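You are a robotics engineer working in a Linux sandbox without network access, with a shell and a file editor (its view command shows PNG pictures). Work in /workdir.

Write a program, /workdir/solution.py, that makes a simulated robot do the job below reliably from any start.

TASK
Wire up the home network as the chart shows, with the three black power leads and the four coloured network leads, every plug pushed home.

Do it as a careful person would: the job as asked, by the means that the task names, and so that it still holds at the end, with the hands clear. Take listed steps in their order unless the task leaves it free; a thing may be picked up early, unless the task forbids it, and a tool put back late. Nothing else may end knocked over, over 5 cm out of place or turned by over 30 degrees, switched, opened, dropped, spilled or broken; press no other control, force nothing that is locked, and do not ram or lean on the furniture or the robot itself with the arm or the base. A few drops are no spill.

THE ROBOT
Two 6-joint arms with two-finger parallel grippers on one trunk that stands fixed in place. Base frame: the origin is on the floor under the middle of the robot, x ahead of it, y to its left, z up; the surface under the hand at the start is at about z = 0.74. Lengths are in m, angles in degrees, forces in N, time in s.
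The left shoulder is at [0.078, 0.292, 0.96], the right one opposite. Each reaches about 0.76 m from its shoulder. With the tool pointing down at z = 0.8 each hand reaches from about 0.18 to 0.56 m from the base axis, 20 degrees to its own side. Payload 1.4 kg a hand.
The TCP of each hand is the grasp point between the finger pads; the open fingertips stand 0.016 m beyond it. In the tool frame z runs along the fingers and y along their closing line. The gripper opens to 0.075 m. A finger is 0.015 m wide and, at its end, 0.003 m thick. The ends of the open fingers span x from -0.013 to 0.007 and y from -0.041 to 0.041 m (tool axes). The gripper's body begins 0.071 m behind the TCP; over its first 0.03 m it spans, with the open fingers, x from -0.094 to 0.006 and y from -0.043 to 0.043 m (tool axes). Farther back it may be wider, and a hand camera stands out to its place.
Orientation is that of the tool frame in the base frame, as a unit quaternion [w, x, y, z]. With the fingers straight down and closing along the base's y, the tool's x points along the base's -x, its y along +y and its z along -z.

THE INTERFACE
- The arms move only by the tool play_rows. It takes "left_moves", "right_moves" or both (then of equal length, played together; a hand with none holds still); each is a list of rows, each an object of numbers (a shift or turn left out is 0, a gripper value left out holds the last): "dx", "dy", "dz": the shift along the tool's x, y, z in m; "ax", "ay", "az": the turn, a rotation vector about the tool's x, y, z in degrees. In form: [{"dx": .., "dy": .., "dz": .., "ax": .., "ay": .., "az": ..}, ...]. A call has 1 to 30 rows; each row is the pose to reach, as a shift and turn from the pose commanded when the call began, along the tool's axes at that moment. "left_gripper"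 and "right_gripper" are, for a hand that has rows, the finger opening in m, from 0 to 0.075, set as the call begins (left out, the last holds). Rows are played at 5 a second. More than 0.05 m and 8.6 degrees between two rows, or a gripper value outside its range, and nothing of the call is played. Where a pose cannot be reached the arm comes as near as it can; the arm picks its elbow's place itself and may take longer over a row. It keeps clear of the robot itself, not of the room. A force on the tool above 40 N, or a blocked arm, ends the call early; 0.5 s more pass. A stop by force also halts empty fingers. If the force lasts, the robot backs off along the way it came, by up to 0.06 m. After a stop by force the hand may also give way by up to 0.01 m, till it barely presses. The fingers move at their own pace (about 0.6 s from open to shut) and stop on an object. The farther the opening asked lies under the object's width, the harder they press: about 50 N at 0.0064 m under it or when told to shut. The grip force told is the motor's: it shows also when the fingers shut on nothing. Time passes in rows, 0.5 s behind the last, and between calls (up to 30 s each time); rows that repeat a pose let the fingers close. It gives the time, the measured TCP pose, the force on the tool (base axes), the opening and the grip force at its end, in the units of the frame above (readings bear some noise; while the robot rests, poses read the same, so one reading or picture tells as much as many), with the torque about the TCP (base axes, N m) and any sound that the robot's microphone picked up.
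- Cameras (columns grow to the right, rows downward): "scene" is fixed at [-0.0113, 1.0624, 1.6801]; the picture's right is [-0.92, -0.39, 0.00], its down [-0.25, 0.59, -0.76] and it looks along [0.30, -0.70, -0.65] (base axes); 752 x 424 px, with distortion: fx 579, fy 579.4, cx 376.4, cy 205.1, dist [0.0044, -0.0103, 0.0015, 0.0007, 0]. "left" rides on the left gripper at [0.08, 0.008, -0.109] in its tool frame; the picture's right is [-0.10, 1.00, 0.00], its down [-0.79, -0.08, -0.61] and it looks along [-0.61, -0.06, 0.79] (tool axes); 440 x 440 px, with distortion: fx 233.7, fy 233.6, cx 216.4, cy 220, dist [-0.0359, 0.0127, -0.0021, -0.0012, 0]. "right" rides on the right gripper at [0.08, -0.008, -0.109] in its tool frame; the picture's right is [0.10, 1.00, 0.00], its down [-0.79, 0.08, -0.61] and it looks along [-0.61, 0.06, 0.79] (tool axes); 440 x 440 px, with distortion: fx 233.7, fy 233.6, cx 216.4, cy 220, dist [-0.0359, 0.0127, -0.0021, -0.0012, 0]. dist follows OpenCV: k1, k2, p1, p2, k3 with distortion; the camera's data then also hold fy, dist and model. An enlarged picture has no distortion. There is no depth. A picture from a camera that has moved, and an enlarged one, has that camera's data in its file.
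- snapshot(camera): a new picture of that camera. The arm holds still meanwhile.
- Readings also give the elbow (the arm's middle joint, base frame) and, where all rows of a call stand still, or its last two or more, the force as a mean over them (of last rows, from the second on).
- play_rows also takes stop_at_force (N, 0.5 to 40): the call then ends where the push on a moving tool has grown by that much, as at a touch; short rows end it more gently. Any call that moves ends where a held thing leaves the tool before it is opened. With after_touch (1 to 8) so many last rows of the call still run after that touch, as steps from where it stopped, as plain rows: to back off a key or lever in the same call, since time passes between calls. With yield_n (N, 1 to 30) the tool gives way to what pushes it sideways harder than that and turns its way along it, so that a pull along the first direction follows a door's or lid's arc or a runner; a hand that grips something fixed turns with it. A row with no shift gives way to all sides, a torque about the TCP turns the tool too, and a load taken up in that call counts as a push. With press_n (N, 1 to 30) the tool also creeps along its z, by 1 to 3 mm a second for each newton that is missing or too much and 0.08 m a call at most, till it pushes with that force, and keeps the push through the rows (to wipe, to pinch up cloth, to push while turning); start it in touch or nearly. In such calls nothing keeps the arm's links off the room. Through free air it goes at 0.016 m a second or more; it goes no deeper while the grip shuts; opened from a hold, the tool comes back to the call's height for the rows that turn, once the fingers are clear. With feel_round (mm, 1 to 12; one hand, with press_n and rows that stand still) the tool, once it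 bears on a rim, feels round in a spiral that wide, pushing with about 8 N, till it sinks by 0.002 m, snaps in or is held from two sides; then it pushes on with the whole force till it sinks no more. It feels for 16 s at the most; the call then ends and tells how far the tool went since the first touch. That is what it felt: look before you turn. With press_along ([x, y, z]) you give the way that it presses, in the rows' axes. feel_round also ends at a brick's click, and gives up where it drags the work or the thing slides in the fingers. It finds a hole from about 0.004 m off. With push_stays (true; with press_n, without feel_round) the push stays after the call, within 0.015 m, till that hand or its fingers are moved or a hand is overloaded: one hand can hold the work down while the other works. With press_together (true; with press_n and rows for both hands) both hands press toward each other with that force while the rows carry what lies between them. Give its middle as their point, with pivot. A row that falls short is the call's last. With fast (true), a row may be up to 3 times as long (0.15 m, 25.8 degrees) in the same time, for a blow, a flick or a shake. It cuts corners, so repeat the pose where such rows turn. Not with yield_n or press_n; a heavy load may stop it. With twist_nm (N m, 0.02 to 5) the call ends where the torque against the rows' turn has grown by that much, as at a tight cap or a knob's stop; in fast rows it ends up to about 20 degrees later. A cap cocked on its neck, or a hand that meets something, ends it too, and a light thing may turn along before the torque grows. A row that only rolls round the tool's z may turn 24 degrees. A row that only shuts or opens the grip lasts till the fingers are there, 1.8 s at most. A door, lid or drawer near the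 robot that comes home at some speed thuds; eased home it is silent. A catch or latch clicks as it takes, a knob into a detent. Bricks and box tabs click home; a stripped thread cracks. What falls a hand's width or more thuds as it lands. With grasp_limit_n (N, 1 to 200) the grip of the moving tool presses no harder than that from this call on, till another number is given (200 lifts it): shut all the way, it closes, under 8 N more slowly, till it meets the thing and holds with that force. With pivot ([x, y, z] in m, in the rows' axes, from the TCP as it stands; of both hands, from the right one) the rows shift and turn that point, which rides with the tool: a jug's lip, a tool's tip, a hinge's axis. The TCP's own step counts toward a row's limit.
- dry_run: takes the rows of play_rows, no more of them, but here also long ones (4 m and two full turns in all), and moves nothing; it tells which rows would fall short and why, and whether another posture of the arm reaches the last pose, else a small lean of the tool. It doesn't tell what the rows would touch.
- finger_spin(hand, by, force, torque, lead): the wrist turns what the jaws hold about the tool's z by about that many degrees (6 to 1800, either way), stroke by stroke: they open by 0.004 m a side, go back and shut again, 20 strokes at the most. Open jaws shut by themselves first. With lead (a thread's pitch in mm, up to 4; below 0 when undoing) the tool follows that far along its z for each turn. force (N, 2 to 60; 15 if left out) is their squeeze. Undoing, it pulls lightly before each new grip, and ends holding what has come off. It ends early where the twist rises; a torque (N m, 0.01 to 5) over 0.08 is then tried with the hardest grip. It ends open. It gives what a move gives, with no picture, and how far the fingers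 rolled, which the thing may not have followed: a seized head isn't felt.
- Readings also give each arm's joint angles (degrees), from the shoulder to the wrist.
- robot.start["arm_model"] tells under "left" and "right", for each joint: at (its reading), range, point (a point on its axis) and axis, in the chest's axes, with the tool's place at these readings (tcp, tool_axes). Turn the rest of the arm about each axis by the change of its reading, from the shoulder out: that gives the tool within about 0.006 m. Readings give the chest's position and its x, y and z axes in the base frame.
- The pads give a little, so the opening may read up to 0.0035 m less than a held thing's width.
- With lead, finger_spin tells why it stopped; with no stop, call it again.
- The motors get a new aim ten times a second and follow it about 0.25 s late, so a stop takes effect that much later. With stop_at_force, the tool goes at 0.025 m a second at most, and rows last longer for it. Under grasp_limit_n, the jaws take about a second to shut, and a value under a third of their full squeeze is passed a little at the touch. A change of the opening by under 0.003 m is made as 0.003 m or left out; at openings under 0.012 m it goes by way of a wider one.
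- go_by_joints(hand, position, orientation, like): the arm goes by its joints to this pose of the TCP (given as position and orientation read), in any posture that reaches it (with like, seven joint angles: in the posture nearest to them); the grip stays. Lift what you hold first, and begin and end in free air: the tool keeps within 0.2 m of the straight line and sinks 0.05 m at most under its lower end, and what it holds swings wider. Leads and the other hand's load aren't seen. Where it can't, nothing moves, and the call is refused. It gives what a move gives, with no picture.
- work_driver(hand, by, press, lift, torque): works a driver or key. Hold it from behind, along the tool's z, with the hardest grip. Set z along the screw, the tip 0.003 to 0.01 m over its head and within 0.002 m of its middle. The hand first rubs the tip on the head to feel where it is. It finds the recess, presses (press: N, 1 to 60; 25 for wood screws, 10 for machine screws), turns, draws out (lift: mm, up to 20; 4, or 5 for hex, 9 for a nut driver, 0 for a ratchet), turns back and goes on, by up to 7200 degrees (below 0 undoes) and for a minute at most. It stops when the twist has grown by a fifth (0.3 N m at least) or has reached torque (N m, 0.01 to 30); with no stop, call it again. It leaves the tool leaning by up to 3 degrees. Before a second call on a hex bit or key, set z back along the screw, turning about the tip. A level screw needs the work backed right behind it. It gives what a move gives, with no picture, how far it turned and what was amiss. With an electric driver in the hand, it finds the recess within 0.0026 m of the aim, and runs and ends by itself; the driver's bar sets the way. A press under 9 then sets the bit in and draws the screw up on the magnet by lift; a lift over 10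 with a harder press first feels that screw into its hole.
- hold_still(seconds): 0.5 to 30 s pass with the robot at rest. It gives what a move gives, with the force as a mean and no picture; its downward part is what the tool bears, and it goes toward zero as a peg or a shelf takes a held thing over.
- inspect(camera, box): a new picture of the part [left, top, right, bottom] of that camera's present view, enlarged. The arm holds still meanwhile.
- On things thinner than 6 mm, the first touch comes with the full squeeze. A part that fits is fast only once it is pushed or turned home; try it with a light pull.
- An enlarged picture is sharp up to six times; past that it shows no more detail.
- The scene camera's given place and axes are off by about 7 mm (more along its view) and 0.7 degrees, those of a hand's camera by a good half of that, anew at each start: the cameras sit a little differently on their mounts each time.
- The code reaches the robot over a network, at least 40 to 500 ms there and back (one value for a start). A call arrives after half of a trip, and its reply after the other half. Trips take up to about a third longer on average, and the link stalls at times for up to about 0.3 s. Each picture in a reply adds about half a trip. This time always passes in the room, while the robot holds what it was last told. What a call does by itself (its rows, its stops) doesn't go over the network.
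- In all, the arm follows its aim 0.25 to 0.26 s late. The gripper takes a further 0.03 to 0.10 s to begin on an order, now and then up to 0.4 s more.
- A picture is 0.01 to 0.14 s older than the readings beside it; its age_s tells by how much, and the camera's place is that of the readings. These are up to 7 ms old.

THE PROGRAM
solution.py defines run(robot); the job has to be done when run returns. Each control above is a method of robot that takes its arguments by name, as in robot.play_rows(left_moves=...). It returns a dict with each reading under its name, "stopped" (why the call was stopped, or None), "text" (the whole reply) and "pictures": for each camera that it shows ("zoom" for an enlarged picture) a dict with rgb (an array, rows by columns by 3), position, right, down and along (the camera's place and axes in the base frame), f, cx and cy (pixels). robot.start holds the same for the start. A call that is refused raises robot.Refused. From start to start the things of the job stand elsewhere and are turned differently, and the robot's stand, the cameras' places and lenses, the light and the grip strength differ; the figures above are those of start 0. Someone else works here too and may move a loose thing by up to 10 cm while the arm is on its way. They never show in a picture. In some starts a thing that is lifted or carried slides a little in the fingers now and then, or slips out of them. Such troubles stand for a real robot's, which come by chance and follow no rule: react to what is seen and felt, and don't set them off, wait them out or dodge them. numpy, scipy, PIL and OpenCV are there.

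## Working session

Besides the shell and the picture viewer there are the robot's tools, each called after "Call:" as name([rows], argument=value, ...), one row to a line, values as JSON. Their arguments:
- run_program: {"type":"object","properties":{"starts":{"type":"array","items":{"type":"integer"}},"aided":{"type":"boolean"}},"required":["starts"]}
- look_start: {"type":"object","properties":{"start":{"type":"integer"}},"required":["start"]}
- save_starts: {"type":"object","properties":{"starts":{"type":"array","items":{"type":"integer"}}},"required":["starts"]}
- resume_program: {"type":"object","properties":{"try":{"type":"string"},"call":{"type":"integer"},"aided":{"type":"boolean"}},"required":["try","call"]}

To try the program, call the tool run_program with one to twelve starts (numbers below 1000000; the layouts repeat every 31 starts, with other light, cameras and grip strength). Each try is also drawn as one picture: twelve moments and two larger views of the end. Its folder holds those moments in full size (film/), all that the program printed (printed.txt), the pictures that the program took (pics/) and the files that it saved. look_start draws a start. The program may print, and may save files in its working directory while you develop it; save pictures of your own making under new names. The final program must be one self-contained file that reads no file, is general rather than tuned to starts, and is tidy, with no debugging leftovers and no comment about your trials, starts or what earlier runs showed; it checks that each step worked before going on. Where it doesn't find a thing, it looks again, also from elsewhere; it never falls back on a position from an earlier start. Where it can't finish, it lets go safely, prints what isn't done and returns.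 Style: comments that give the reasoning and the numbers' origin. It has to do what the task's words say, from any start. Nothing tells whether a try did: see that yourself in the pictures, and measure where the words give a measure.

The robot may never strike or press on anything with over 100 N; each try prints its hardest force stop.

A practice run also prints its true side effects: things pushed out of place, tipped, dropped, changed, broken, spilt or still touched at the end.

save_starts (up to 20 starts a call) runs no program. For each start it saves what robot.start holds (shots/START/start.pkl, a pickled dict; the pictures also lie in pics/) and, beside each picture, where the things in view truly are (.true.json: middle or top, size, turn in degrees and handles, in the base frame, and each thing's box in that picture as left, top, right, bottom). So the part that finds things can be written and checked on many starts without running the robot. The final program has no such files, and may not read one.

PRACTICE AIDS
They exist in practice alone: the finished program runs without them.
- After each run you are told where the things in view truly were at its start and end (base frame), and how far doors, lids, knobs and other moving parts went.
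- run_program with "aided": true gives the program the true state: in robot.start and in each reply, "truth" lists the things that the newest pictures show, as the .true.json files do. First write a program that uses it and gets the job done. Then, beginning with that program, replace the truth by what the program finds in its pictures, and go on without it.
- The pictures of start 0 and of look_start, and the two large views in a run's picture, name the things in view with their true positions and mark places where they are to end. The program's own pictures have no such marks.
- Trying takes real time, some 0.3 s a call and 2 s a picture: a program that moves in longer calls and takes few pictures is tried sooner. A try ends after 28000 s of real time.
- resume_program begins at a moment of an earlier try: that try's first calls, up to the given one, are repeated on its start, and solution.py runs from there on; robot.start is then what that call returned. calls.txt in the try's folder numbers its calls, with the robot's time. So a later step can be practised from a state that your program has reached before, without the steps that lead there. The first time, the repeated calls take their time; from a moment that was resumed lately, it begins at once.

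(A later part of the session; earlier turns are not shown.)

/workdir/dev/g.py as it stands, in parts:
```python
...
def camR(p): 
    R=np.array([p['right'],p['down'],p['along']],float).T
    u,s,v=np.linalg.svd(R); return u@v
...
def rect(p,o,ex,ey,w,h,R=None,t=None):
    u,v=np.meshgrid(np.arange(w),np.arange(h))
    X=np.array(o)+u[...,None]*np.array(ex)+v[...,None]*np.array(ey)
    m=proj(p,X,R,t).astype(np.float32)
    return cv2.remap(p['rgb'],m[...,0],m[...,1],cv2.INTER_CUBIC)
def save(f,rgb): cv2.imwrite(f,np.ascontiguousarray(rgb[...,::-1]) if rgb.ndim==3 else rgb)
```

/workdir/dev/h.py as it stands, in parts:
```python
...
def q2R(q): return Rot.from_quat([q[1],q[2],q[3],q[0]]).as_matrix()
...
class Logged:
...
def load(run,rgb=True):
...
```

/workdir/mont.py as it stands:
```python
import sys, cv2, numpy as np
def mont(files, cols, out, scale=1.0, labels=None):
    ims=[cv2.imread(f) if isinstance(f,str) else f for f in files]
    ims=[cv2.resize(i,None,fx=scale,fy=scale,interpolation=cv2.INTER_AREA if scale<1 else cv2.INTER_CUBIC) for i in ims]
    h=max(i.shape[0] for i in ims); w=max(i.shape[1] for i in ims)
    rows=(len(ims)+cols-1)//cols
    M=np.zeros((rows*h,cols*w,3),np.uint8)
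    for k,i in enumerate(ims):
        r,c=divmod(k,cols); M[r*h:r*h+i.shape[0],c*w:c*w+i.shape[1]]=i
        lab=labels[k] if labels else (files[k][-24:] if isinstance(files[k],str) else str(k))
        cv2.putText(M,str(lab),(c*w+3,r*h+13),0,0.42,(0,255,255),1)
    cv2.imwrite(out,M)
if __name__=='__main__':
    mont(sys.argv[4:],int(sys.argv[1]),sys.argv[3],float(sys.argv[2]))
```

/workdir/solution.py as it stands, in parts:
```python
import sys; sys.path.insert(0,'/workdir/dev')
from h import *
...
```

View /workdir/tmp/a.png

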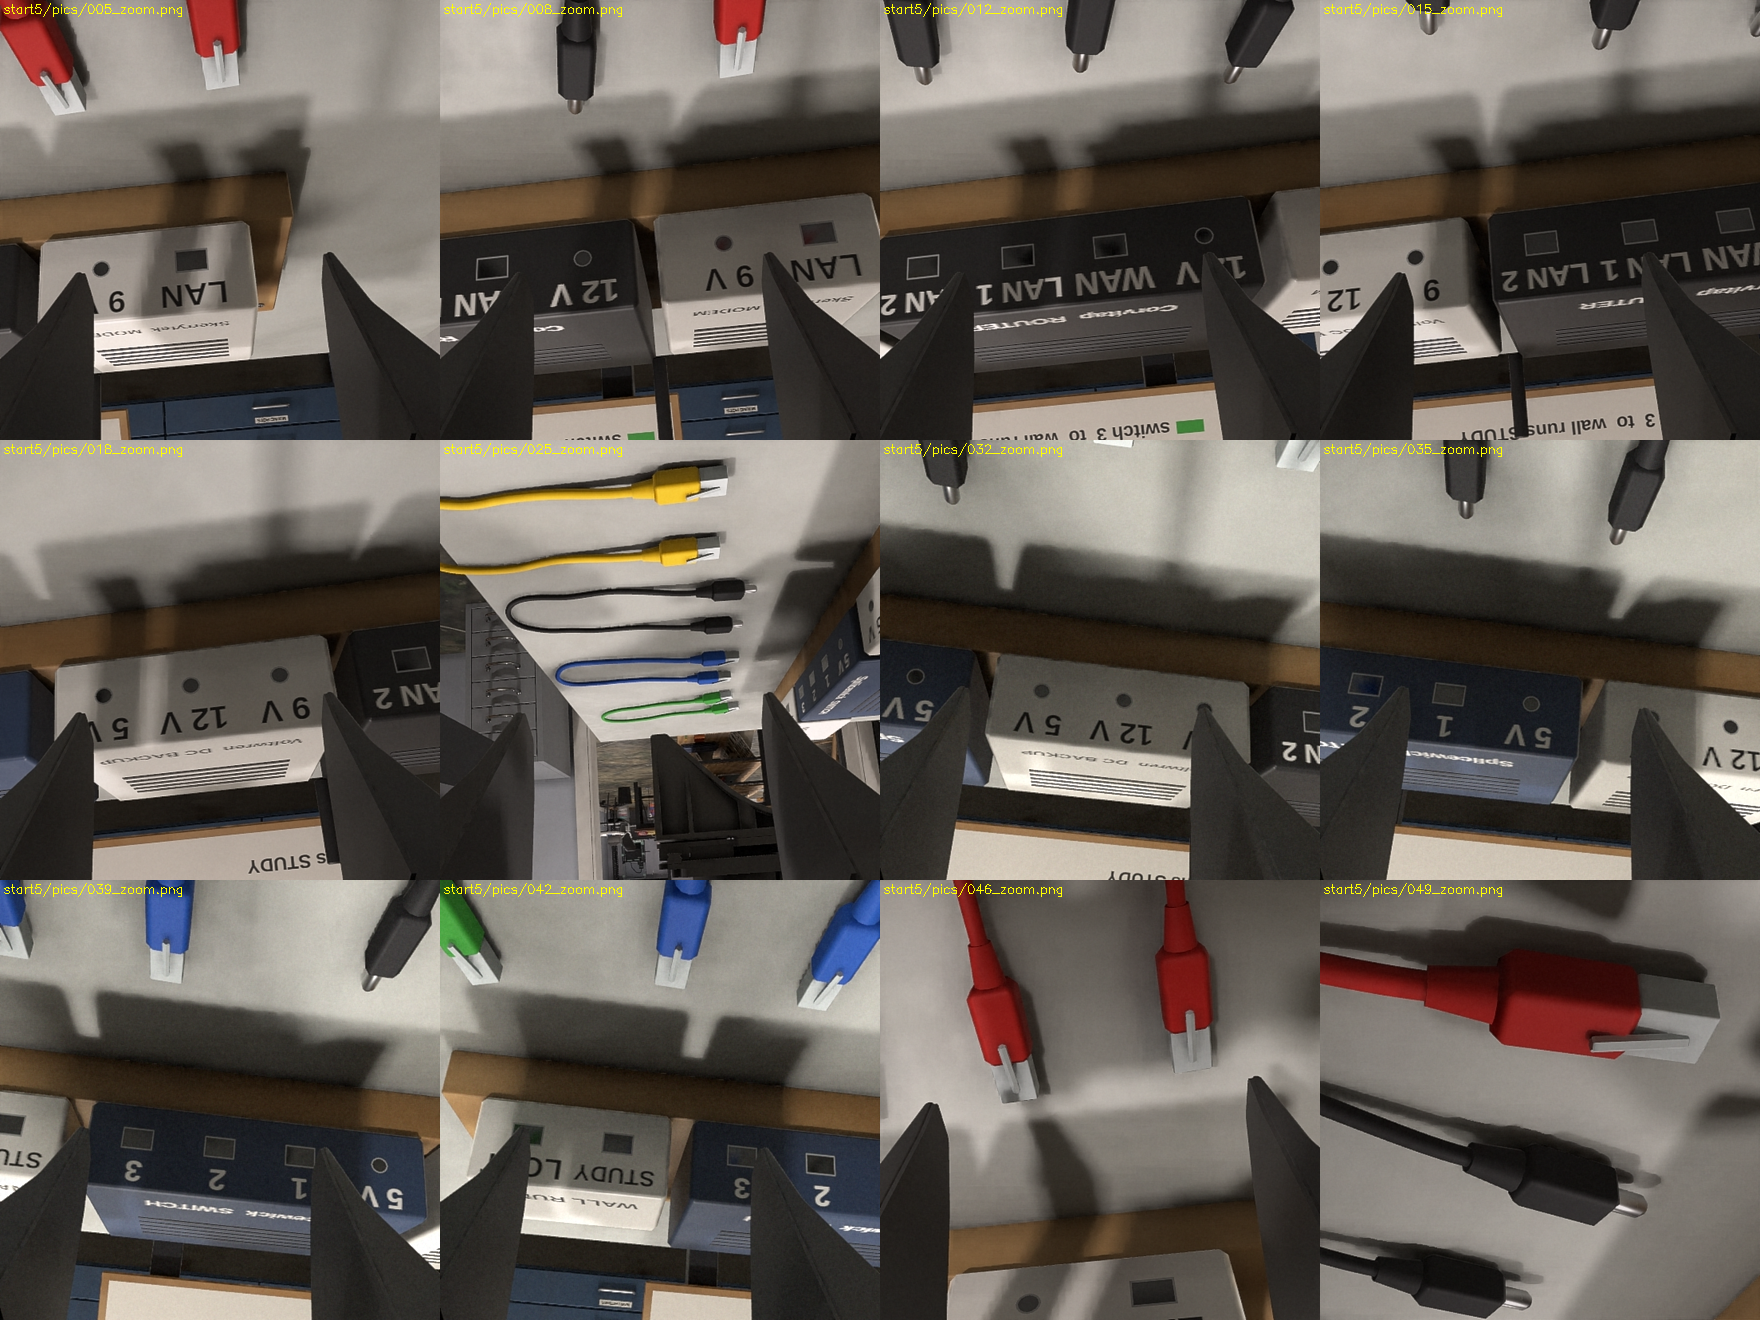

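```bash
cd /workdir; python3 - <<'E'
import sys; sys.path[:0]=['dev','.']
from h import *; from g import *
L=load('runs/005_start5')
print([list(r.keys()) for n,k,r in L if n=='inspect'][0])
Z={r['pictures']['zoom']['file'][:3]:r['pictures']['zoom'] for n,k,r in L if n=='inspect'}
p=Z['025']
r=L[19][2]
Rr=q2R(r['right_orientation']); pr=np.array(r['right_position']); print(pr)
im=rect(p,pr+Rr@[0.03,0.008,-0.10],Rr@[-0.0002,0,0],Rr@[0,0,0.0002],700,650)
im=np.clip((im/255.)**0.6*300,0,255).astype(np.uint8)
for i in range(0,700,50): im[:,i]=(255,0,0) if i!=150 else (0,255,0)
for i in range(0,650,50): im[i]=(255,0,0) if i!=500 else (0,255,0)
save('tmp/c.png',im)
E
```

```text
['stopped', 'text', '1.97 times; it has an f, cx and cy of its own', 'pictures']
[ 0.3587 -0.12    0.8604]
```

View /workdir/tmp/c.png

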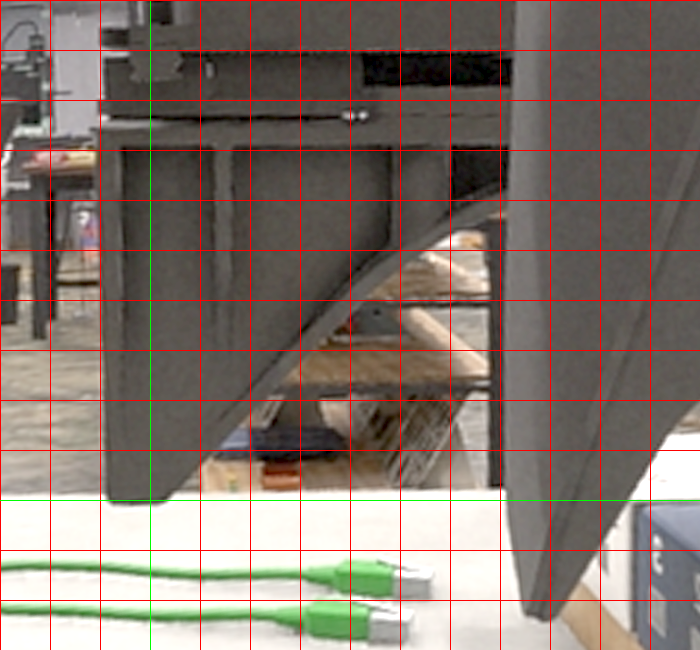

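```bash
cd /workdir; cat > dev/ba.py <<'E'
import sys; sys.path[:0]=['dev','.']
from h import *; from g import *
from scipy.optimize import least_squares
from scipy.sparse import lil_matrix
L=load('runs/005_start5')
V=[]  # one view = snapshot + zoom at the same pose
for i,(n,k,r) in enumerate(L):
    if n=='snapshot' and k['camera']!='scene':
        V.append((k['camera'],r['pictures'][k['camera']],L[i+1][2]['pictures']['zoom']))
V=[v for v in V if v[2]['file'][:3] not in('025',)]
sift=cv2.SIFT_create(3000,contrastThreshold=0.02)
F=[]
for h,p,z in V:
    pts=[];des=[]
    for q,up in((p,2),(z,1)):
        g=cv2.cvtColor(q['rgb'],cv2.COLOR_RGB2GRAY); g=cv2.resize(g,None,fx=up,fy=up,interpolation=cv2.INTER_CUBIC)
        kp,d=sift.detectAndCompute(g,None)
        uv=(np.array([k.pt for k in kp])+0.25)/up-0.5
        pts.append(ray(q,uv,np.eye(3))[:,:2]); des.append(d)
    F.append((np.vstack(pts),np.vstack(des)))
par={}
def find(a):
    while par.setdefault(a,a)!=a: a=par[a]
    return a
def tri(obs):
    A=np.zeros((3,3)); b=np.zeros(3)
    for t,d in obs:
        d=d/np.linalg.norm(d); M=np.eye(3)-np.outer(d,d); A+=M; b+=M@t
    return np.linalg.solve(A+1e-9*np.eye(3),b)
Rs=[camR(v[1]) for v in V]; ts=[np.array(v[1]['position']) for v in V]
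bf=cv2.BFMatcher()
for a in range(len(V)):
    for b in range(a+1,len(V)):
        if np.linalg.norm(ts[a]-ts[b])>0.2: continue
        m=[x for x,y in bf.knnMatch(F[a][1],F[b][1],k=2) if x.distance<0.8*y.distance]
        good=[]
        for x in m:
            da=Rs[a]@np.r_[F[a][0][x.queryIdx],1]; db=Rs[b]@np.r_[F[b][0][x.trainIdx],1]
            X=tri([(ts[a],da),(ts[b],db)])
            if 0.33<X[0]<0.8 and 0.72<X[2]<1.1 and np.linalg.norm(np.cross(X-ts[a],da/np.linalg.norm(da)))<0.012: good.append(x)
        if len(good)<15: continue
        pa=F[a][0][[x.queryIdx for x in good]]; pb=F[b][0][[x.trainIdx for x in good]]
        E,mask=cv2.findEssentialMat(pa,pb,np.eye(3),cv2.RANSAC,0.999,0.0012)
        print(a,b,len(good),mask.sum())
        if mask.sum()<12: continue
        for x,k in zip(good,mask.ravel()):
            if k: par[find((a,x.queryIdx))]=find((b,x.trainIdx))
T={}
for a in list(par): T.setdefault(find(a),[]).append(a)
T=[t for t in T.values() if len({a for a,_ in t})==len(t)]
X0=np.array([tri([(ts[a],Rs[a]@np.r_[F[a][0][i],1]) for a,i in t]) for t in T])
ci=np.array([a for t in T for a,i in t]); pi=np.array([j for j,t in enumerate(T) for _ in t]); uv=np.array([F[a][0][i] for t in T for a,i in t])
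n=len(V); Rs=np.array(Rs); ts=np.array(ts)
def un(x): c=x[:6*n].reshape(n,6); return Rot.from_rotvec(c[:,:3]).as_matrix()@Rs,ts+c[:,3:],x[6*n:].reshape(-1,3),c
def res(x):
    R,t,X,c=un(x); Y=np.einsum('nij,ni->nj',R[ci],X[pi]-t[ci])
    return np.r_[((Y[:,:2]/Y[:,2:]-uv)*1500).ravel(),(c*[10,10,10,100,100,100]).ravel()]
S=lil_matrix((2*len(ci)+6*n,6*n+3*len(T)))
for k in range(len(ci)): S[2*k:2*k+2,6*ci[k]:6*ci[k]+6]=1; S[2*k:2*k+2,6*n+3*pi[k]:6*n+3*pi[k]+3]=1
for k in range(6*n): S[2*len(ci)+k,k]=1
x=np.r_[np.zeros(6*n),X0.ravel()]
for loss,fs in(('soft_l1',3),('cauchy',1)):
    x=least_squares(res,x,jac_sparsity=S,loss=loss,f_scale=fs,x_scale='jac',max_nfev=150).x
R,t,X,c=un(x); print(len(T),np.median(abs(res(x))))
for v,cc in zip(V,c): print(v[0],v[2]['file'],np.round(np.degrees(cc[:3]),2),np.round(cc[3:]*1e3,1))
pickle.dump((V,R,t,X),open('tmp/ba.pkl','wb'))
m=(X[:,0]<0.52)&(X[:,0]>0.485)&(X[:,2]>0.775)&(X[:,2]<0.81)
for y in np.arange(-0.35,0.33,0.04):
    k=m&(abs(X[:,1]-y)<0.02)
    if k.sum(): print(round(y,2),k.sum(),np.round(np.median(X[k],0),4))
E
time python3 dev/ba.py
```

```text
0 1 175 103
0 2 66 36
0 9 127 35
0 10 90 34
1 2 250 164
1 3 69 48
1 9 91 34
1 10 97 43
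2 3 321 214
2 4 161 85
2 5 124 71
2 9 67 33
3 4 294 202
3 5 202 129
3 6 103 40
4 5 342 218
4 6 209 131
4 7 85 51
5 6 267 149
5 7 145 89
6 7 327 273
6 8 120 95
7 8 309 222
9 10 60 20
1340 0.20869170668630713
left 005_zoom.png [ 1.31 -0.04 -0.36] [13.  -3.  -0.9]
left 008_zoom.png [1.83 0.24 0.29] [ 4.2 -3.9  4. ]
left 012_zoom.png [ 2.2  -0.52  0.13] [ 4.4 -2.   1.4]
left 015_zoom.png [ 2.45 -0.99  0.13] [ 4.2 -0.3  0. ]
left 018_zoom.png [ 2.57 -1.39  0.02] [ 3.8  0.3 -2. ]
right 032_zoom.png [-1.48 -0.53 -0.44] [ 0.7 -1.3  1.7]
right 035_zoom.png [-1.27  0.16 -0.18] [-1.8 -0.5  3.6]
right 039_zoom.png [-1.04  0.4  -0.2 ] [-2.5  0.4  3.5]
right 042_zoom.png [-0.75  0.6  -0.28] [-2.5  1.5  2.7]
left 046_zoom.png [ 1.48 -1.05 -2.08] [13.4 -1.  -5. ]
left 049_zoom.png [ 7.79 -3.31  8.86] [-37.2 -22.1  16.8]
-0.31 16 [ 0.5013 -0.3003  0.7995]
-0.27 19 [ 0.5016 -0.2821  0.8014]
-0.23 15 [ 0.502  -0.2355  0.8011]
-0.19 18 [ 0.5021 -0.1981  0.7995]
-0.15 17 [ 0.5021 -0.159   0.7996]
-0.11 31 [ 0.5027 -0.1155  0.8009]
-0.07 13 [ 0.5025 -0.0584  0.8012]
-0.03 40 [ 0.5026 -0.0223  0.8008]
0.01 5 [0.5029 0.0102 0.8038]
0.05 32 [0.5037 0.057  0.8011]
0.09 14 [0.5036 0.0927 0.8015]
0.13 38 [0.5038 0.1378 0.8018]
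0.17 35 [0.5055 0.1737 0.8034]
0.21 11 [0.5037 0.1976 0.8037]
0.25 11 [0.507  0.2508 0.8035]
0.29 41 [0.5054 0.2864 0.8017]
real	0m6.298s
user	0m7.705s
sys	0m0.300s
```

```bash
cd /workdir; python3 - <<'E'
import sys; sys.path[:0]=['dev','.']
from h import *; from g import *
V,R,t,X=pickle.load(open('tmp/ba.pkl','rb'))
ey=np.array([0.0065,1,0.004]); ey/=np.linalg.norm(ey); ez=np.array([0,-0.004,1.]); 
o=np.array([0.5032,0,0.74])
res=0.0004
W=1900;H=220
rows=[]
for grp in ([0,2,4,6,8],[1,3,5,7]):
    M=np.zeros((H,W,3),np.uint8)
    for i in grp:
        im=rect(V[i][2],o+ey*0.38+ez*0.08,-ey*res,-ez*res,W,H,R[i],t[i])
        k=im.sum(2)>0; M[k]=im[k]
    M=(255*(M/255.)**0.6).astype(np.uint8)
    for x in range(0,W,50): M[:8,x]=(255,255,0); cv2.putText(M,f'{380-x*0.4:.0f}',(x-8,18),0,0.33,(255,255,0))
    for y in range(0,H,25): M[y,::6]=(0,255,0); cv2.putText(M,f'{80-y*0.4:.0f}',(0,y),0,0.33,(255,255,0))
    rows.append(M)
save('tmp/c.png',np.vstack(rows))
E
```

```text
(no output)
```

View /workdir/tmp/c.png

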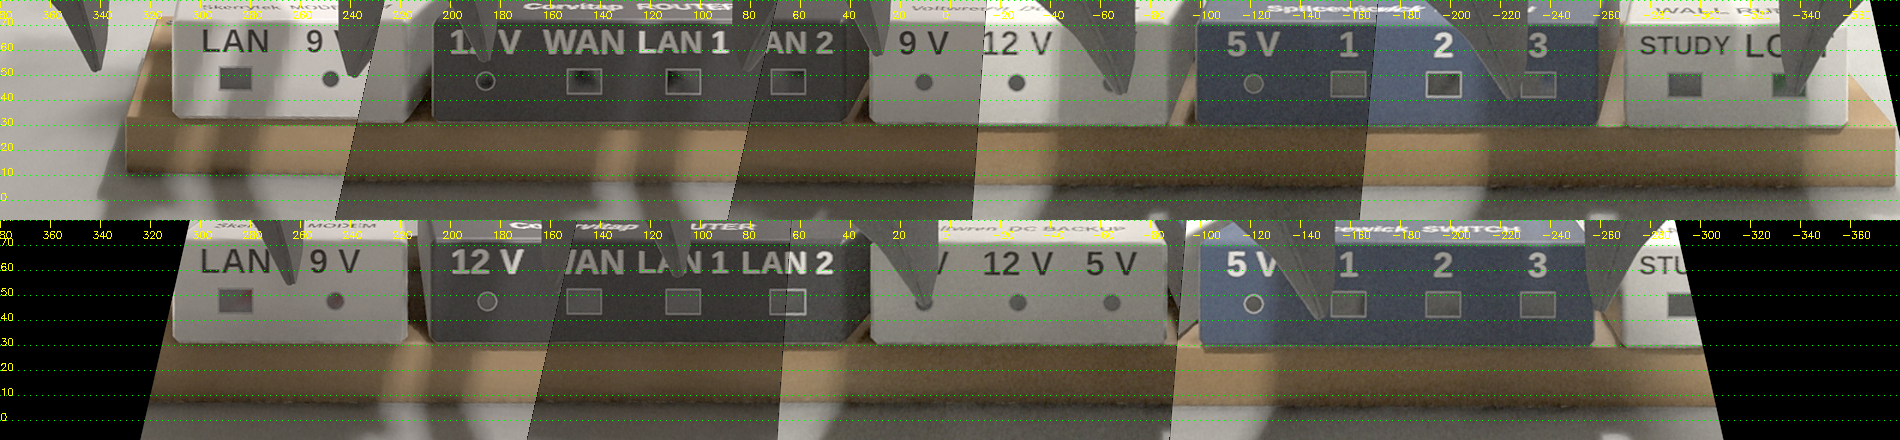

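```bash
cd /workdir
cat > dev/v.py <<'E'
import numpy as np, cv2
from scipy.spatial.transform import Rotation

MM = 0.001

def pose(rotation=np.eye(3), position=(0, 0, 0)):
    T = np.eye(4)
    T[:3, :3], T[:3, 3] = rotation, position
    return T

def inverse(T):
    return pose(T[:3, :3].T, -T[:3, :3].T @ T[:3, 3])

def apply(T, points):
    return np.asarray(points, float) @ T[:3, :3].T + T[:3, 3]

def turn(vector):
    return cv2.Rodrigues(np.asarray(vector, float))[0]

def turn_of(rotation):
    return Rotation.from_matrix(rotation).as_rotvec()

def unit(v):
    return v / (np.linalg.norm(v, axis=-1, keepdims=True) + 1e-12)

def sample(image, pixels):
    """Bilinear samples of an image at an array of pixels of any shape."""
    flat = np.asarray(pixels, np.float32).reshape(-1, 2)
    count = len(flat)
    flat = np.resize(flat, (-(-count // 1024), 1024, 2))
    values = cv2.remap(image, flat, None, cv2.INTER_LINEAR, borderMode=cv2.BORDER_REPLICATE)
    return values.reshape(-1, *image.shape[2:])[:count].reshape(*np.shape(pixels)[:-1], *image.shape[2:])

class Picture:
    def __init__(self, data):
        self.rgb = np.asarray(data["rgb"])
        self.focal = np.array([data["f"], data.get("fy", data["f"])], float)
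        self.centre = np.array([data["cx"], data["cy"]], float)
        self.dist = np.array(data.get("dist", np.zeros(5)), float)
        axes = np.array([data["right"], data["down"], data["along"]], float).T
        self.reported = pose(Rotation.from_matrix(axes).as_matrix(), data["position"])
        self.log = cv2.GaussianBlur(np.log(self.rgb.astype(np.float32) + 12), (0, 0), 0.7)
        self.free = np.ones(self.rgb.shape[:2], np.float32)
        self.free[:2] = self.free[-2:] = self.free[:, :2] = self.free[:, -2:] = 0

    def project(self, points):
        depth = np.maximum(points[..., 2], 0.01)
        x, y = points[..., 0] / depth, points[..., 1] / depth
        k1, k2, p1, p2, _ = self.dist
        r2 = np.minimum(x * x + y * y, 4)
        radial = 1 + k1 * r2 + k2 * r2 * r2
        return np.stack([x * radial + 2 * p1 * x * y + p2 * (r2 + 2 * x * x),
                         y * radial + 2 * p2 * x * y + p1 * (r2 + 2 * y * y)], -1) * self.focal + self.centre

    def rays(self, pixels):
        flat = ((np.asarray(pixels, float) - self.centre) / self.focal).reshape(-1, 1, 2)
        flat = cv2.undistortPoints(flat, np.eye(3), self.dist).reshape(-1, 2)
        return np.c_[flat, np.ones(len(flat))]

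    def sees(self, pixels):
        return sample(self.free, pixels) > 0.99

class Edges:
    """Short bits of outline: a point, the edge's direction, the way across it and the step in log colour that way."""
    def __init__(self, table=np.zeros((0, 13))):
        self.table = table
        self.point, self.along, self.across, self.step, self.weight = table[:, :3], table[:, 3:6], table[:, 6:9], table[:, 9:12], table[:, 12]
    def __add__(self, other): return Edges(np.vstack([self.table, other.table]))
    def __getitem__(self, which): return Edges(self.table[which])
    def __len__(self): return len(self.table)
    @staticmethod
    def of(point, along, across, step, weight=1.0):
        table = np.zeros((len(point), 13))
        table[:, :3], table[:, 3:6], table[:, 6:9], table[:, 9:12], table[:, 12] = point, along, across, step, weight
        return Edges(table)
    @staticmethod
    def line(a, b, across, step, spacing, weight=1.0):
        a, b = np.array(a, float), np.array(b, float)
        n = max(1, round(np.linalg.norm(b - a) / spacing))
        return Edges.of(a + np.outer((np.arange(n) + 0.5) / n, b - a), unit(b - a), across, step, weight)
    def seen(self, picture, T):
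        """Pixels and normals in the picture; T takes the model into the camera's frame."""
        pixel = picture.project(apply(T, self.point))
        along = unit(picture.project(apply(T, self.point + 1e-4 * self.along)) - pixel)
        normal = along[:, ::-1] * [1, -1]
        side = ((picture.project(apply(T, self.point + 1e-4 * self.across)) - pixel) * normal).sum(1)
        return pixel, normal * np.where(side < 0, -1, 1)[:, None]

def find_edges(picture, pixel, normal, step, reach, smear=1.0):
    """For each edge, the offset along its normal of the best colour step within reach, and that step's strength."""
    offsets = np.arange(-np.ceil(reach) - 1.5, np.ceil(reach) + 1.6, 0.5)
    along = normal[:, ::-1] * [1, -1]
    grid = pixel[:, None, None] + offsets[None, :, None, None] * normal[:, None, None] + (smear * np.arange(-1, 2))[None, None, :, None] * along[:, None, None]
    profile = np.einsum("nkc,nc->nk", sample(picture.log, grid).mean(2), step)
    slope = profile[:, 2:] - profile[:, :-2]
    offsets = offsets[2:-2]
    mid, left, right = slope[:, 1:-1], slope[:, :-2], slope[:, 2:]
    peak = (mid >= left) & (mid > right) & (mid > 0)
    best = np.argmax(peak * mid * np.exp(-0.5 * (offsets / reach) ** 2), 1)
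    rows = np.arange(len(best))
    m, l, r = mid[rows, best], left[rows, best], right[rows, best]
    fine = 0.25 * (r - l) / np.maximum(2 * m - l - r, 1e-6)
    return offsets[best] + np.clip(fine, -0.5, 0.5), m * peak[rows, best]
E
cat > dev/rackfit.py <<'E'
import sys; sys.path[:0]=['/workdir/dev','/workdir']
from h import *; from v import *; import g
from scipy.optimize import least_squares
LIGHT=np.ones(3)/3; WOOD=np.array([1,0,-1.])*0.8
py0=np.array([286,246,185.5,146.5,107,65,10.5,-27,-64.5,-121.5,-159.5,-197,-235,-294,-336])+24
kind='npp nnn ppp pnnn nn'.replace(' ','')
dev0=np.array([311.5,217.5,207.5,42,32.5,-87,-98.5,-258.5,-269.5,-359])+24
dark=[0,1,0,1,0]; pdev=[0,0,1,1,1,1,2,2,2,3,3,3,3,4,4]
def model(m):
    py=m[:15]; pz,w,hh,rad,zb,xb=m[15:21]
    E=Edges()
    for y,k,d in zip(py,kind,pdev):
        for grow,sg in ([(0,1)]+([(1.3,-1)] if dark[d] else [])):
            grow=grow-(0.25 if dark[d] else 0)
            if k=='p':
                a=np.arange(12)*np.pi/6; out=np.c_[0*a,np.cos(a),np.sin(a)]
                E+=Edges.of([0,y,pz]+out*(rad+grow),np.cross(out,[1,0,0]),out,sg*LIGHT)
            else:
                for s in(-1,1):
                    E+=Edges.line([0,y+s*(w+grow),pz-3.5],[0,y+s*(w+grow),pz+3.5],[0,s,0],sg*LIGHT,2)
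                    E+=Edges.line([0,y-5,pz+s*(hh+grow)],[0,y+5,pz+s*(hh+grow)],[0,0,s],sg*LIGHT,2.5)
    for a,b in dev0.reshape(-1,2):
        E+=Edges.line([0,a-4,zb],[0,b+4,zb],[0,0,-1],WOOD,5,0.3)
    E+=Edges.line([xb,350,0],[xb,-350,0],[0,0,1],WOOD-LIGHT*0.5,5,0.3)
    E.table[:,:3]*=MM
    return E
if __name__=='__main__':
    V,R,t,X=pickle.load(open('tmp/ba.pkl','rb'))
    ey=unit(np.array([0.0065,1,0.004])); ez=unit(np.array([0,-0.004,1.])); B=pose(np.c_[np.cross(ey,ez),ey,ez],np.array([0.5032,0,0.747])-0.024*ey)
    Ts=[inverse(pose(R[i],t[i]))@B for i in range(9)]
    P=[(Picture(V[i][1]),Picture(V[i][2])) for i in range(9)]
    for pp in P:
        for p in pp:
            # crude finger mask
            for s in(-1,1):
                tip=np.array([[0.014,s*0.033,0.022],[0.014,s*0.046,0.022],[0.014,s*0.09,-0.06],[-0.09,s*0.09,-0.06],[-0.09,s*0.033,-0.06],[-0.01,s*0.033,0.022]])
                h=V[P.index(pp)][0]; sg=1 if h=='left' else -1
                C=pose(np.array([[-0.1*sg,1,0],[-0.79,-0.08*sg,-0.61],[-0.61,-0.06*sg,0.79]]).T,[0.08,0.008*sg,-0.109])
                cv2.fillConvexPoly(p.free,cv2.convexHull(p.project(apply(inverse(C),tip)).astype(np.int32)),0)
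    m=np.r_[py0,40,6.3,4.5,3.2,24,-1]
    Ts0=[T.copy() for T in Ts]
    def mk(x): return [pose(turn(x[21+6*i:24+6*i]*1e-3),x[24+6*i:27+6*i]*1e-3)@Ts0[i] for i in range(9)]
    x=np.r_[m,np.zeros(54)]
    for reach in (4,3,2,1.5,1.5):
        E=model(x[:21]); obs=[]
        for i,T in enumerate(mk(x)):
            for p in P[i]:
                px,n=E.seen(p,T); ok=np.where(p.sees(px))[0]
                off,st=find_edges(p,px[ok],n[ok],E.step[ok],reach*(1.5 if p.focal[0]>300 else 1))
                k=st>0.04; ok=ok[k]
                obs.append((i,p,ok,px[ok]+n[ok]*off[k,None],n[ok]))
        def res(x):
            E=model(x[:21]); T=mk(x)
            return np.concatenate([((p.project(apply(T[i],E.point[ok]))-q)*n).sum(1)*E.weight[ok]**.5 for i,p,ok,q,n in obs]+[x[21:]*0.15,[(x[0]-x[14]-622)*10,(x[0]-310)*10]])
        x=least_squares(res,x,loss='soft_l1',f_scale=0.3).x; print(np.median(abs(res(x))))
    print(np.round(x[:21],2)); print(np.round(-np.diff(x[:15]),2))
    pickle.dump((x[:21],mk(x)),open('tmp/rf.pkl','wb'))
    u,w=np.meshgrid(np.arange(3700),np.arange(400)); G=np.stack([0*u,370-u*0.2,75-w*0.2],-1)*MM
    acc=[]
    for i,T in enumerate(mk(x)):
        p=P[i][1]; px=p.project(apply(T,G)); im=sample(p.log,px); im[~p.sees(px)]=np.nan; acc.append(im)
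    import warnings; warnings.simplefilter('ignore')
    M=np.nan_to_num(np.nanmean(acc,0),nan=3); M=np.clip((M-3)/2.6*255,0,255).astype(np.uint8)
    for xx in range(0,3700,50): M[:6,xx]=(255,255,0); M[140:146,xx]=(255,255,0); cv2.putText(M,f'{370-xx*0.2:.0f}',(xx-8,16),0,0.33,(255,255,0))
    for y in range(25,400,50): M[y,::6]=(0,255,0); cv2.putText(M,f'{75-y*0.2:.0f}',(0,y),0,0.33,(255,255,0))
    g.save('tmp/c.png',np.vstack([M[:,:1850],M[:,1850:]]))
E
time python3 dev/rackfit.py
```

```text
0.22255603174591665
0.21596243627489992
0.21447957254709077
0.2132514004504178
0.2129400340241004
[ 310.    270.2   209.75  169.99  130.18   88.43   33.77   -4.02  -41.75
  -98.44 -136.28 -174.02 -211.74 -270.35 -312.     41.4     6.39    4.47
    3.12   24.4     1.2 ]
[39.8  60.45 39.76 39.8  41.75 54.66 37.79 37.73 56.7  37.84 37.74 37.72
 58.61 41.64]
real	0m10.553s
user	0m13.783s
sys	0m0.751s
```

View /workdir/tmp/c.png

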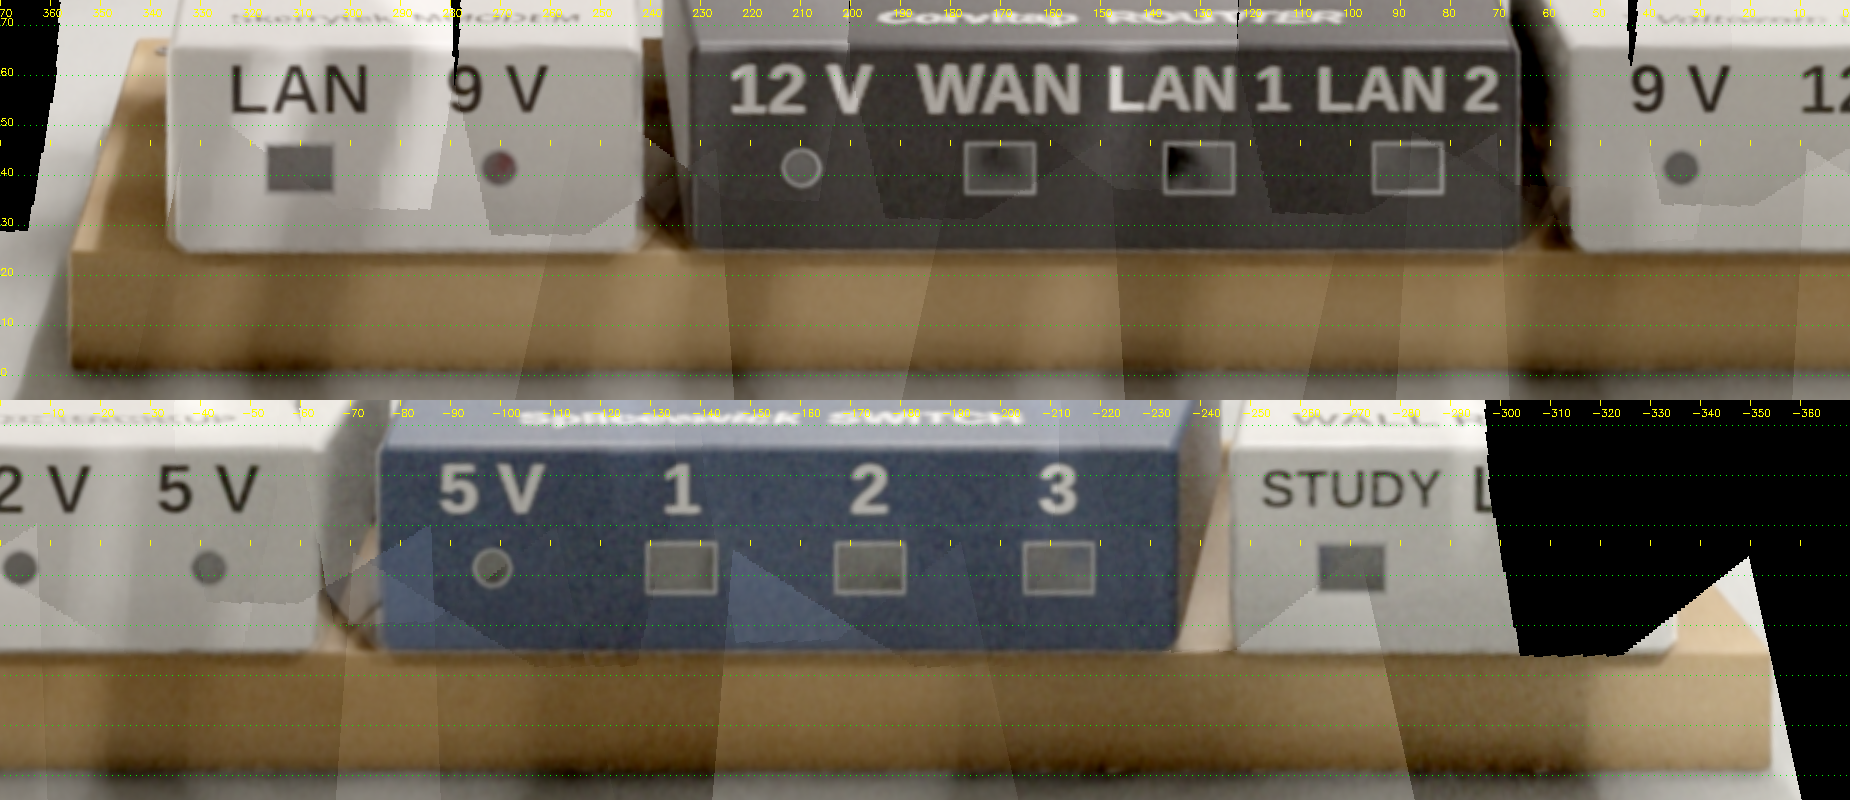

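```bash
cd /workdir
python3 - <<'E'
import sys; sys.path[:0]=['dev','.']
from h import *; from v import *; import g
from mont import mont
out=[]
L=load('runs/005_start5')
r0=L[0][2]
def mount(r,h): return inverse(pose(q2R(r[h+'_orientation']),r[h+'_position']))@Picture(r['pictures'][h]).reported
M={h:[] for h in('left','right')}
for s in range(31):
    d=pickle.load(open(f'shots/{s}/start.pkl','rb'))
    for h in M: T=mount(d,h); M[h].append(np.r_[T[:3,3]*1e3,T[:3,:3].T.ravel()])
for h in M: print(h,np.round(np.mean(M[h],0),4),np.round(np.std(M[h],0),4))
ims=[]
for h,f in(('left','007'),('right','034')):
    p=Picture([r['pictures'][h] for n,k,r in L if n=='snapshot' and h in r['pictures'] and r['pictures'][h]['file'][:3]==f][0])
    C=mount(r0,h)
    u,w=np.meshgrid(np.arange(900),np.arange(500)); G=np.stack([7+0*u,-90+u*0.2,30-w*0.2],-1)*MM
    im=sample(p.log,p.project(apply(inverse(C),G))); im=np.clip((im-3)/2.2*255,0,255).astype(np.uint8)
    for xx in range(0,900,50): im[::5,xx]=(255,255,0); cv2.putText(im,f'{-90+xx*0.2:.0f}',(xx-8,16),0,0.33,(255,255,0))
    for y in range(0,500,50): im[y,::5]=(0,255,0); cv2.putText(im,f'{30-y*0.2:.0f}',(0,y),0,0.33,(255,255,0))
    ims.append(im)
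g.save('tmp/c.png',np.hstack(ims))
E
```

```text
left [ 8.022240e+01  7.800700e+00 -1.093233e+02 -9.740000e-02  9.952000e-01
  2.000000e-04 -7.871000e-01 -7.690000e-02 -6.121000e-01 -6.091000e-01
 -5.980000e-02  7.908000e-01] [5.750e-01 5.101e-01 2.576e-01 1.100e-03 1.000e-04 1.400e-03 8.000e-04
 1.200e-03 9.000e-04 9.000e-04 1.300e-03 7.000e-04]
right [ 8.01724e+01 -7.71130e+00 -1.09479e+02  9.73000e-02  9.95300e-01
  4.00000e-04 -7.87000e-01  7.72000e-02 -6.12100e-01 -6.09200e-01
  5.92000e-02  7.90800e-01] [5.488e-01 5.635e-01 1.740e-01 8.000e-04 1.000e-04 1.400e-03 7.000e-04
 9.000e-04 9.000e-04 9.000e-04 1.300e-03 7.000e-04]
```

View /workdir/tmp/c.png

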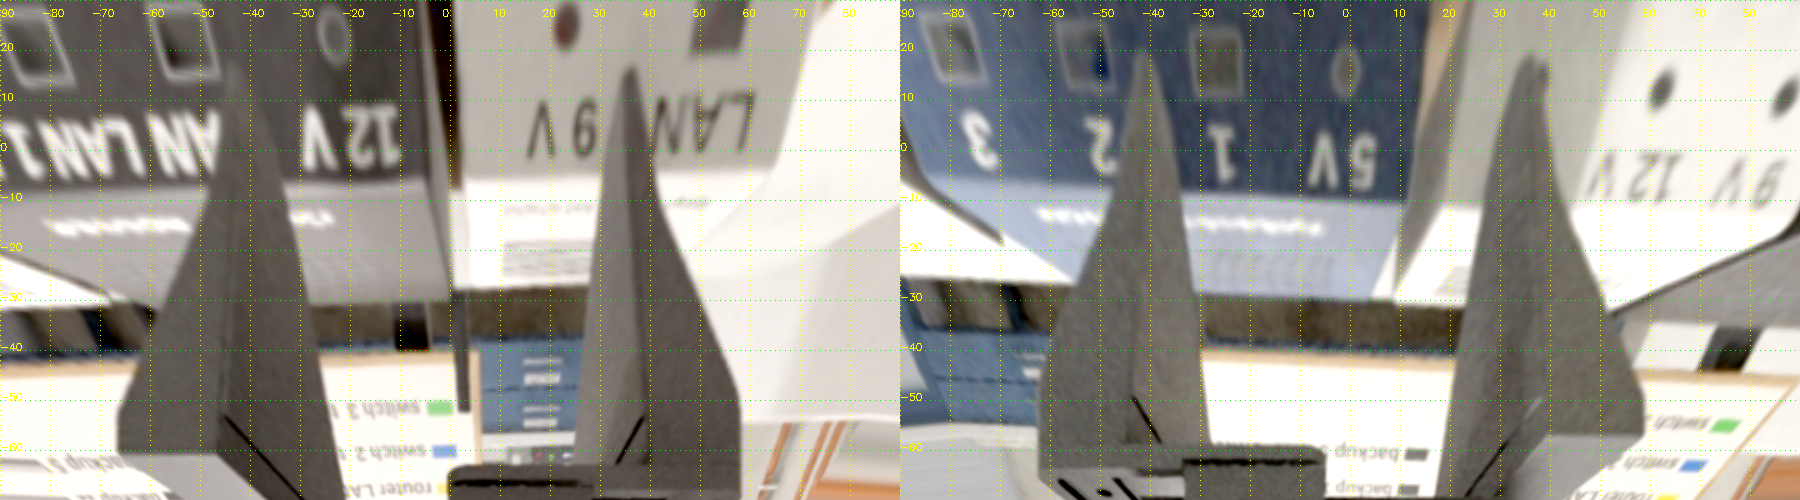

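```bash
cd /workdir; cat >> dev/v.py <<'E'

LIGHT = np.ones(3) / 3
WOOD = np.array([0.8, 0, -0.8])

def nudge(T, twist, about):
    """T after a small turn (first three) about a point of the camera's frame and a shift (last three)."""
    R = turn(twist[:3])
    return pose(R, about - R @ about + twist[3:]) @ T

def search(picture, edges, poses, reach):
    """The best of the poses, each also tried shifted over the picture by up to reach pixels."""
    kinds, kind = np.unique(np.round(np.abs(unit(edges.step)), 1), axis=0, return_inverse=True)
    maps = {}
    def response(k, sign, sector):
        if (k, sign, sector) not in maps:
            first = np.flatnonzero(kind == k)[0]
            step = edges.step[first] * signs[first] * sign
            channel = picture.log @ step.astype(np.float32)
            dy, dx = np.gradient(channel)
            a = sector * np.pi / 8
            across, along = dx * np.cos(a) + dy * np.sin(a), dx * np.sin(a) - dy * np.cos(a)
            value = across / (np.hypot(across, 1.5 * along) + 0.04) * picture.free
            maps[k, sign, sector] = np.pad(cv2.GaussianBlur(value.astype(np.float32), (0, 0), 0.8), 2 * reach)
        return maps[k, sign, sector]
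    signs = np.sign(edges.step[:, 0] + 1e-9)
    best = (-np.inf,)
    height, width = picture.free.shape
    for T in poses:
        pixel, normal = edges.seen(picture, T)
        sector = np.round(np.arctan2(normal[:, 1], normal[:, 0]) * 8 / np.pi).astype(int)
        sector = (sector + 8 * (signs < 0)) % 16
        score = np.zeros((2 * reach + 1, 2 * reach + 1), np.float32)
        corner = np.round(pixel).astype(int) + reach
        inside = (corner >= 0).all(1) & (corner < [width + 2 * reach, height + 2 * reach]).all(1)
        for i in np.flatnonzero(inside):
            x, y = corner[i]
            score += edges.weight[i] * response(kind[i], 1, sector[i])[y:y + 2 * reach + 1, x:x + 2 * reach + 1]
        _, top, _, where = cv2.minMaxLoc(score)
        if top > best[0]:
            best = (top, T, np.array(where) - reach, pixel, inside)
    _, T, shift, pixel, inside = best
    return T, pixel + shift, inside

def jacobian(picture, points, about):
    """How the pixels of points (camera frame) move with a twist about a point."""
    base = picture.project(points)
    moves = [np.cross(axis, points - about) for axis in np.eye(3)] + list(np.eye(3))
    return np.stack([(picture.project(points + 1e-5 * m) - base) / 1e-5 for m in moves], -1)

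def align(pictures, edges, T, stiffness, about, reaches, guess=None, weakest=0.03):
    """Pose (model to camera) at which the edges lie on colour steps. stiffness: 6x6 prior on the twist from T."""
    start, twist = T, np.zeros(6)
    if guess is not None:
        R = guess[:3, :3] @ T[:3, :3].T
        twist = np.r_[turn_of(R), apply(guess @ inverse(T), about) - about]
    for reach in reaches:
        T = nudge(start, twist, about)
        rows, offsets, weights, tried = [], [], [], 0
        for picture in pictures:
            pixel, normal = edges.seen(picture, T)
            ok = picture.sees(pixel)
            if not ok.any(): continue
            offset, strength = find_edges(picture, pixel[ok], normal[ok], edges.step[ok], reach)
            rows.append(np.einsum("nk,nkj->nj", normal[ok], jacobian(picture, apply(T, edges.point[ok]), about + twist[3:])))
            offsets.append(offset)
            weights.append(edges.weight[ok] * np.clip(strength / weakest - 1, 0, 1))
            tried += edges.weight[ok].sum()
        if not rows: return T, 0, 0, np.zeros((6, 6))
        J, offset, weight = np.vstack(rows), np.concatenate(offsets), np.concatenate(weights)
        step = np.zeros(6)
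        for scale in (reach / 1.5, reach / 3, reach / 3, reach / 4):
            w = weight / (1 + ((offset - J @ step) / scale) ** 2) ** 2
            info = (J.T * w) @ J
            step = np.linalg.solve(info + stiffness, (J.T * w) @ offset - stiffness @ twist)
        twist = twist + step
    hits = (weight * (abs(offset - J @ step) < 0.5 * reach)).sum()
    return nudge(start, twist, about), hits, hits / tried, info
E
cat > dev/fingerfit.py <<'E'
import sys; sys.path[:0]=['/workdir/dev','/workdir']
from h import *; from v import *; import g
from scipy.optimize import least_squares
def MOUNT(h):
    s=1 if h=='left' else -1
    return pose(Rotation.from_matrix(np.array([[-0.0974*s,0.9952,0],[-0.787,-0.077*s,-0.6121],[-0.6091,-0.0595*s,0.7908]]).T).as_matrix(),[0.0802,0.0078*s,-0.1094])
zs=np.array([15,12,6,0,-8,-15,-25,-35,-45.])
m0=np.r_[[2.8,3.5,4.5,5.5,6.8,9,13,17,21],[-6,-8.2,-13,-18,-24.5,-30,-38,-50,-65],16]
def model(m,gap):
    E=Edges()
    for s in(-1,1):
        o=np.c_[np.full(9,7),s*(gap/2+m[:9]),zs]; i=np.c_[m[9:18],np.full(9,s*gap/2),zs]
        for k in range(8):
            n=[2,3,3,3,3,3,3,3][k]; f=((np.arange(n)+.5)/n)[:,None]
            E+=Edges.of(o[k]+f*(o[k+1]-o[k]),unit(o[k+1]-o[k]),[0,s,0],LIGHT)
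            if k<6: E+=Edges.of(i[k]+f*(i[k+1]-i[k]),unit(i[k+1]-i[k]),[0,-s,0],LIGHT)
        E+=Edges.of(np.array([[6,s*(gap/2+1.0),m[18]],[6,s*(gap/2+1.6),m[18]]]),[0,1,0],[0,0,1],LIGHT,2)
    E.table[:,:3]*=MM; return E
if __name__=='__main__':
    P=[];T0=[]
    for s in range(31):
        d=pickle.load(open(f'shots/{s}/start.pkl','rb'))
        for h in('left','right'):
            p=Picture(d['pictures'][h]); T=inverse(MOUNT(h)); E=model(m0,75); about=T[:3,3]
            cands=[nudge(T,np.r_[0,0,0,about*k],about) for k in(-.04,-.02,0,.02,.04)]
            Tb,px,ins=search(p,E,cands,14)
            sh=(px-E.seen(p,Tb)[0]).mean(0)/p.focal*Tb[2,3]
            Tb=nudge(Tb,np.r_[0,0,0,sh,0],about)
            Tf,hits,frac,_=align([p],E,T,np.diag([1/0.007**2]*3+[1/0.004**2]*3),about,[3,2,1.5],guess=Tb)
            if frac>0.55: P.append(p); T0.append(Tf); p.h=h
    print(len(P)); n=len(P)
    Tn=[inverse(MOUNT(p.h)) for p in P]
    def mk(x): return [nudge(Tn[i],x[19+6*i:25+6*i]*1e-3,Tn[i][:3,3]*0) for i in range(n)]
    x=np.r_[m0,np.concatenate([np.r_[turn_of((a@inverse(b))[:3,:3]),(a@inverse(b))[:3,3]]*1e3 for a,b in zip(T0,Tn)])]
    from scipy.sparse import lil_matrix
    for reach in(3,2,1.5):
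        E=model(x[:19],75); obs=[]
        for i,T in enumerate(mk(x)):
            px,nn=E.seen(P[i],T); off,st=find_edges(P[i],px,nn,E.step,reach); ok=np.flatnonzero(st>0.12)
            obs.append((ok,px[ok]+nn[ok]*off[ok,None],nn[ok]))
        def res(x):
            E=model(x[:19],75); T=mk(x)
            return np.concatenate([np.r_[((P[i].project(apply(T[i],E.point[ok]))-q)*nn).sum(1),x[19+6*i:25+6*i]*0.2/np.array([4,4,4,2.5,2.5,2.5])] for i,(ok,q,nn) in enumerate(obs)])
        S=lil_matrix((len(res(x)),len(x))); S[:,:19]=1; k=0
        for i,(ok,_,_) in enumerate(obs): S[k:k+len(ok)+6,19+6*i:25+6*i]=1; k+=len(ok)+6
        x=least_squares(res,x,jac_sparsity=S,loss='soft_l1',f_scale=0.3,max_nfev=40).x; print(np.median(abs(res(x))))
    print(np.round(x[:9],2),np.round(x[9:18],2),x[18]); c=x[19:].reshape(-1,6); print(np.round(c.mean(0),2),np.round(c.std(0),2), np.round(abs(c).max(0),2))
    E=model(x[:19],75); ims=[]
    for i in range(0,8,2):
        im=cv2.resize(P[i].rgb[170:340,90:350],None,fx=3.5,fy=3.5,interpolation=cv2.INTER_CUBIC)
        for q in E.seen(P[i],mk(x)[i])[0]: cv2.circle(im,tuple(np.round((q-[90,170]+.5)*3.5-.5).astype(int)),1,(255,0,0),-1)
        ims.append(im)
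    g.save('tmp/c.png',np.vstack([np.hstack(ims[:2]),np.hstack(ims[2:])])[:800])
E
time python3 dev/fingerfit.py
```

```text
54
0.12211310659146882
0.11304182640646313
0.11420118741944313
[ 2.56  3.11  4.16  5.23  6.57  9.14 13.42 17.54 21.65] [ -6.95  -9.85 -15.35 -19.74 -24.6  -29.19 -36.   -50.   -65.  ] 18.716297441467376
[-2.87 -0.39 -0.3   0.37  1.6  -2.62] [4.53 4.44 3.7  2.86 2.09 4.1 ] [17.36  9.6  13.55  8.29  6.31 10.12]
real	0m19.657s
user	0m17.232s
sys	0m0.564s
```

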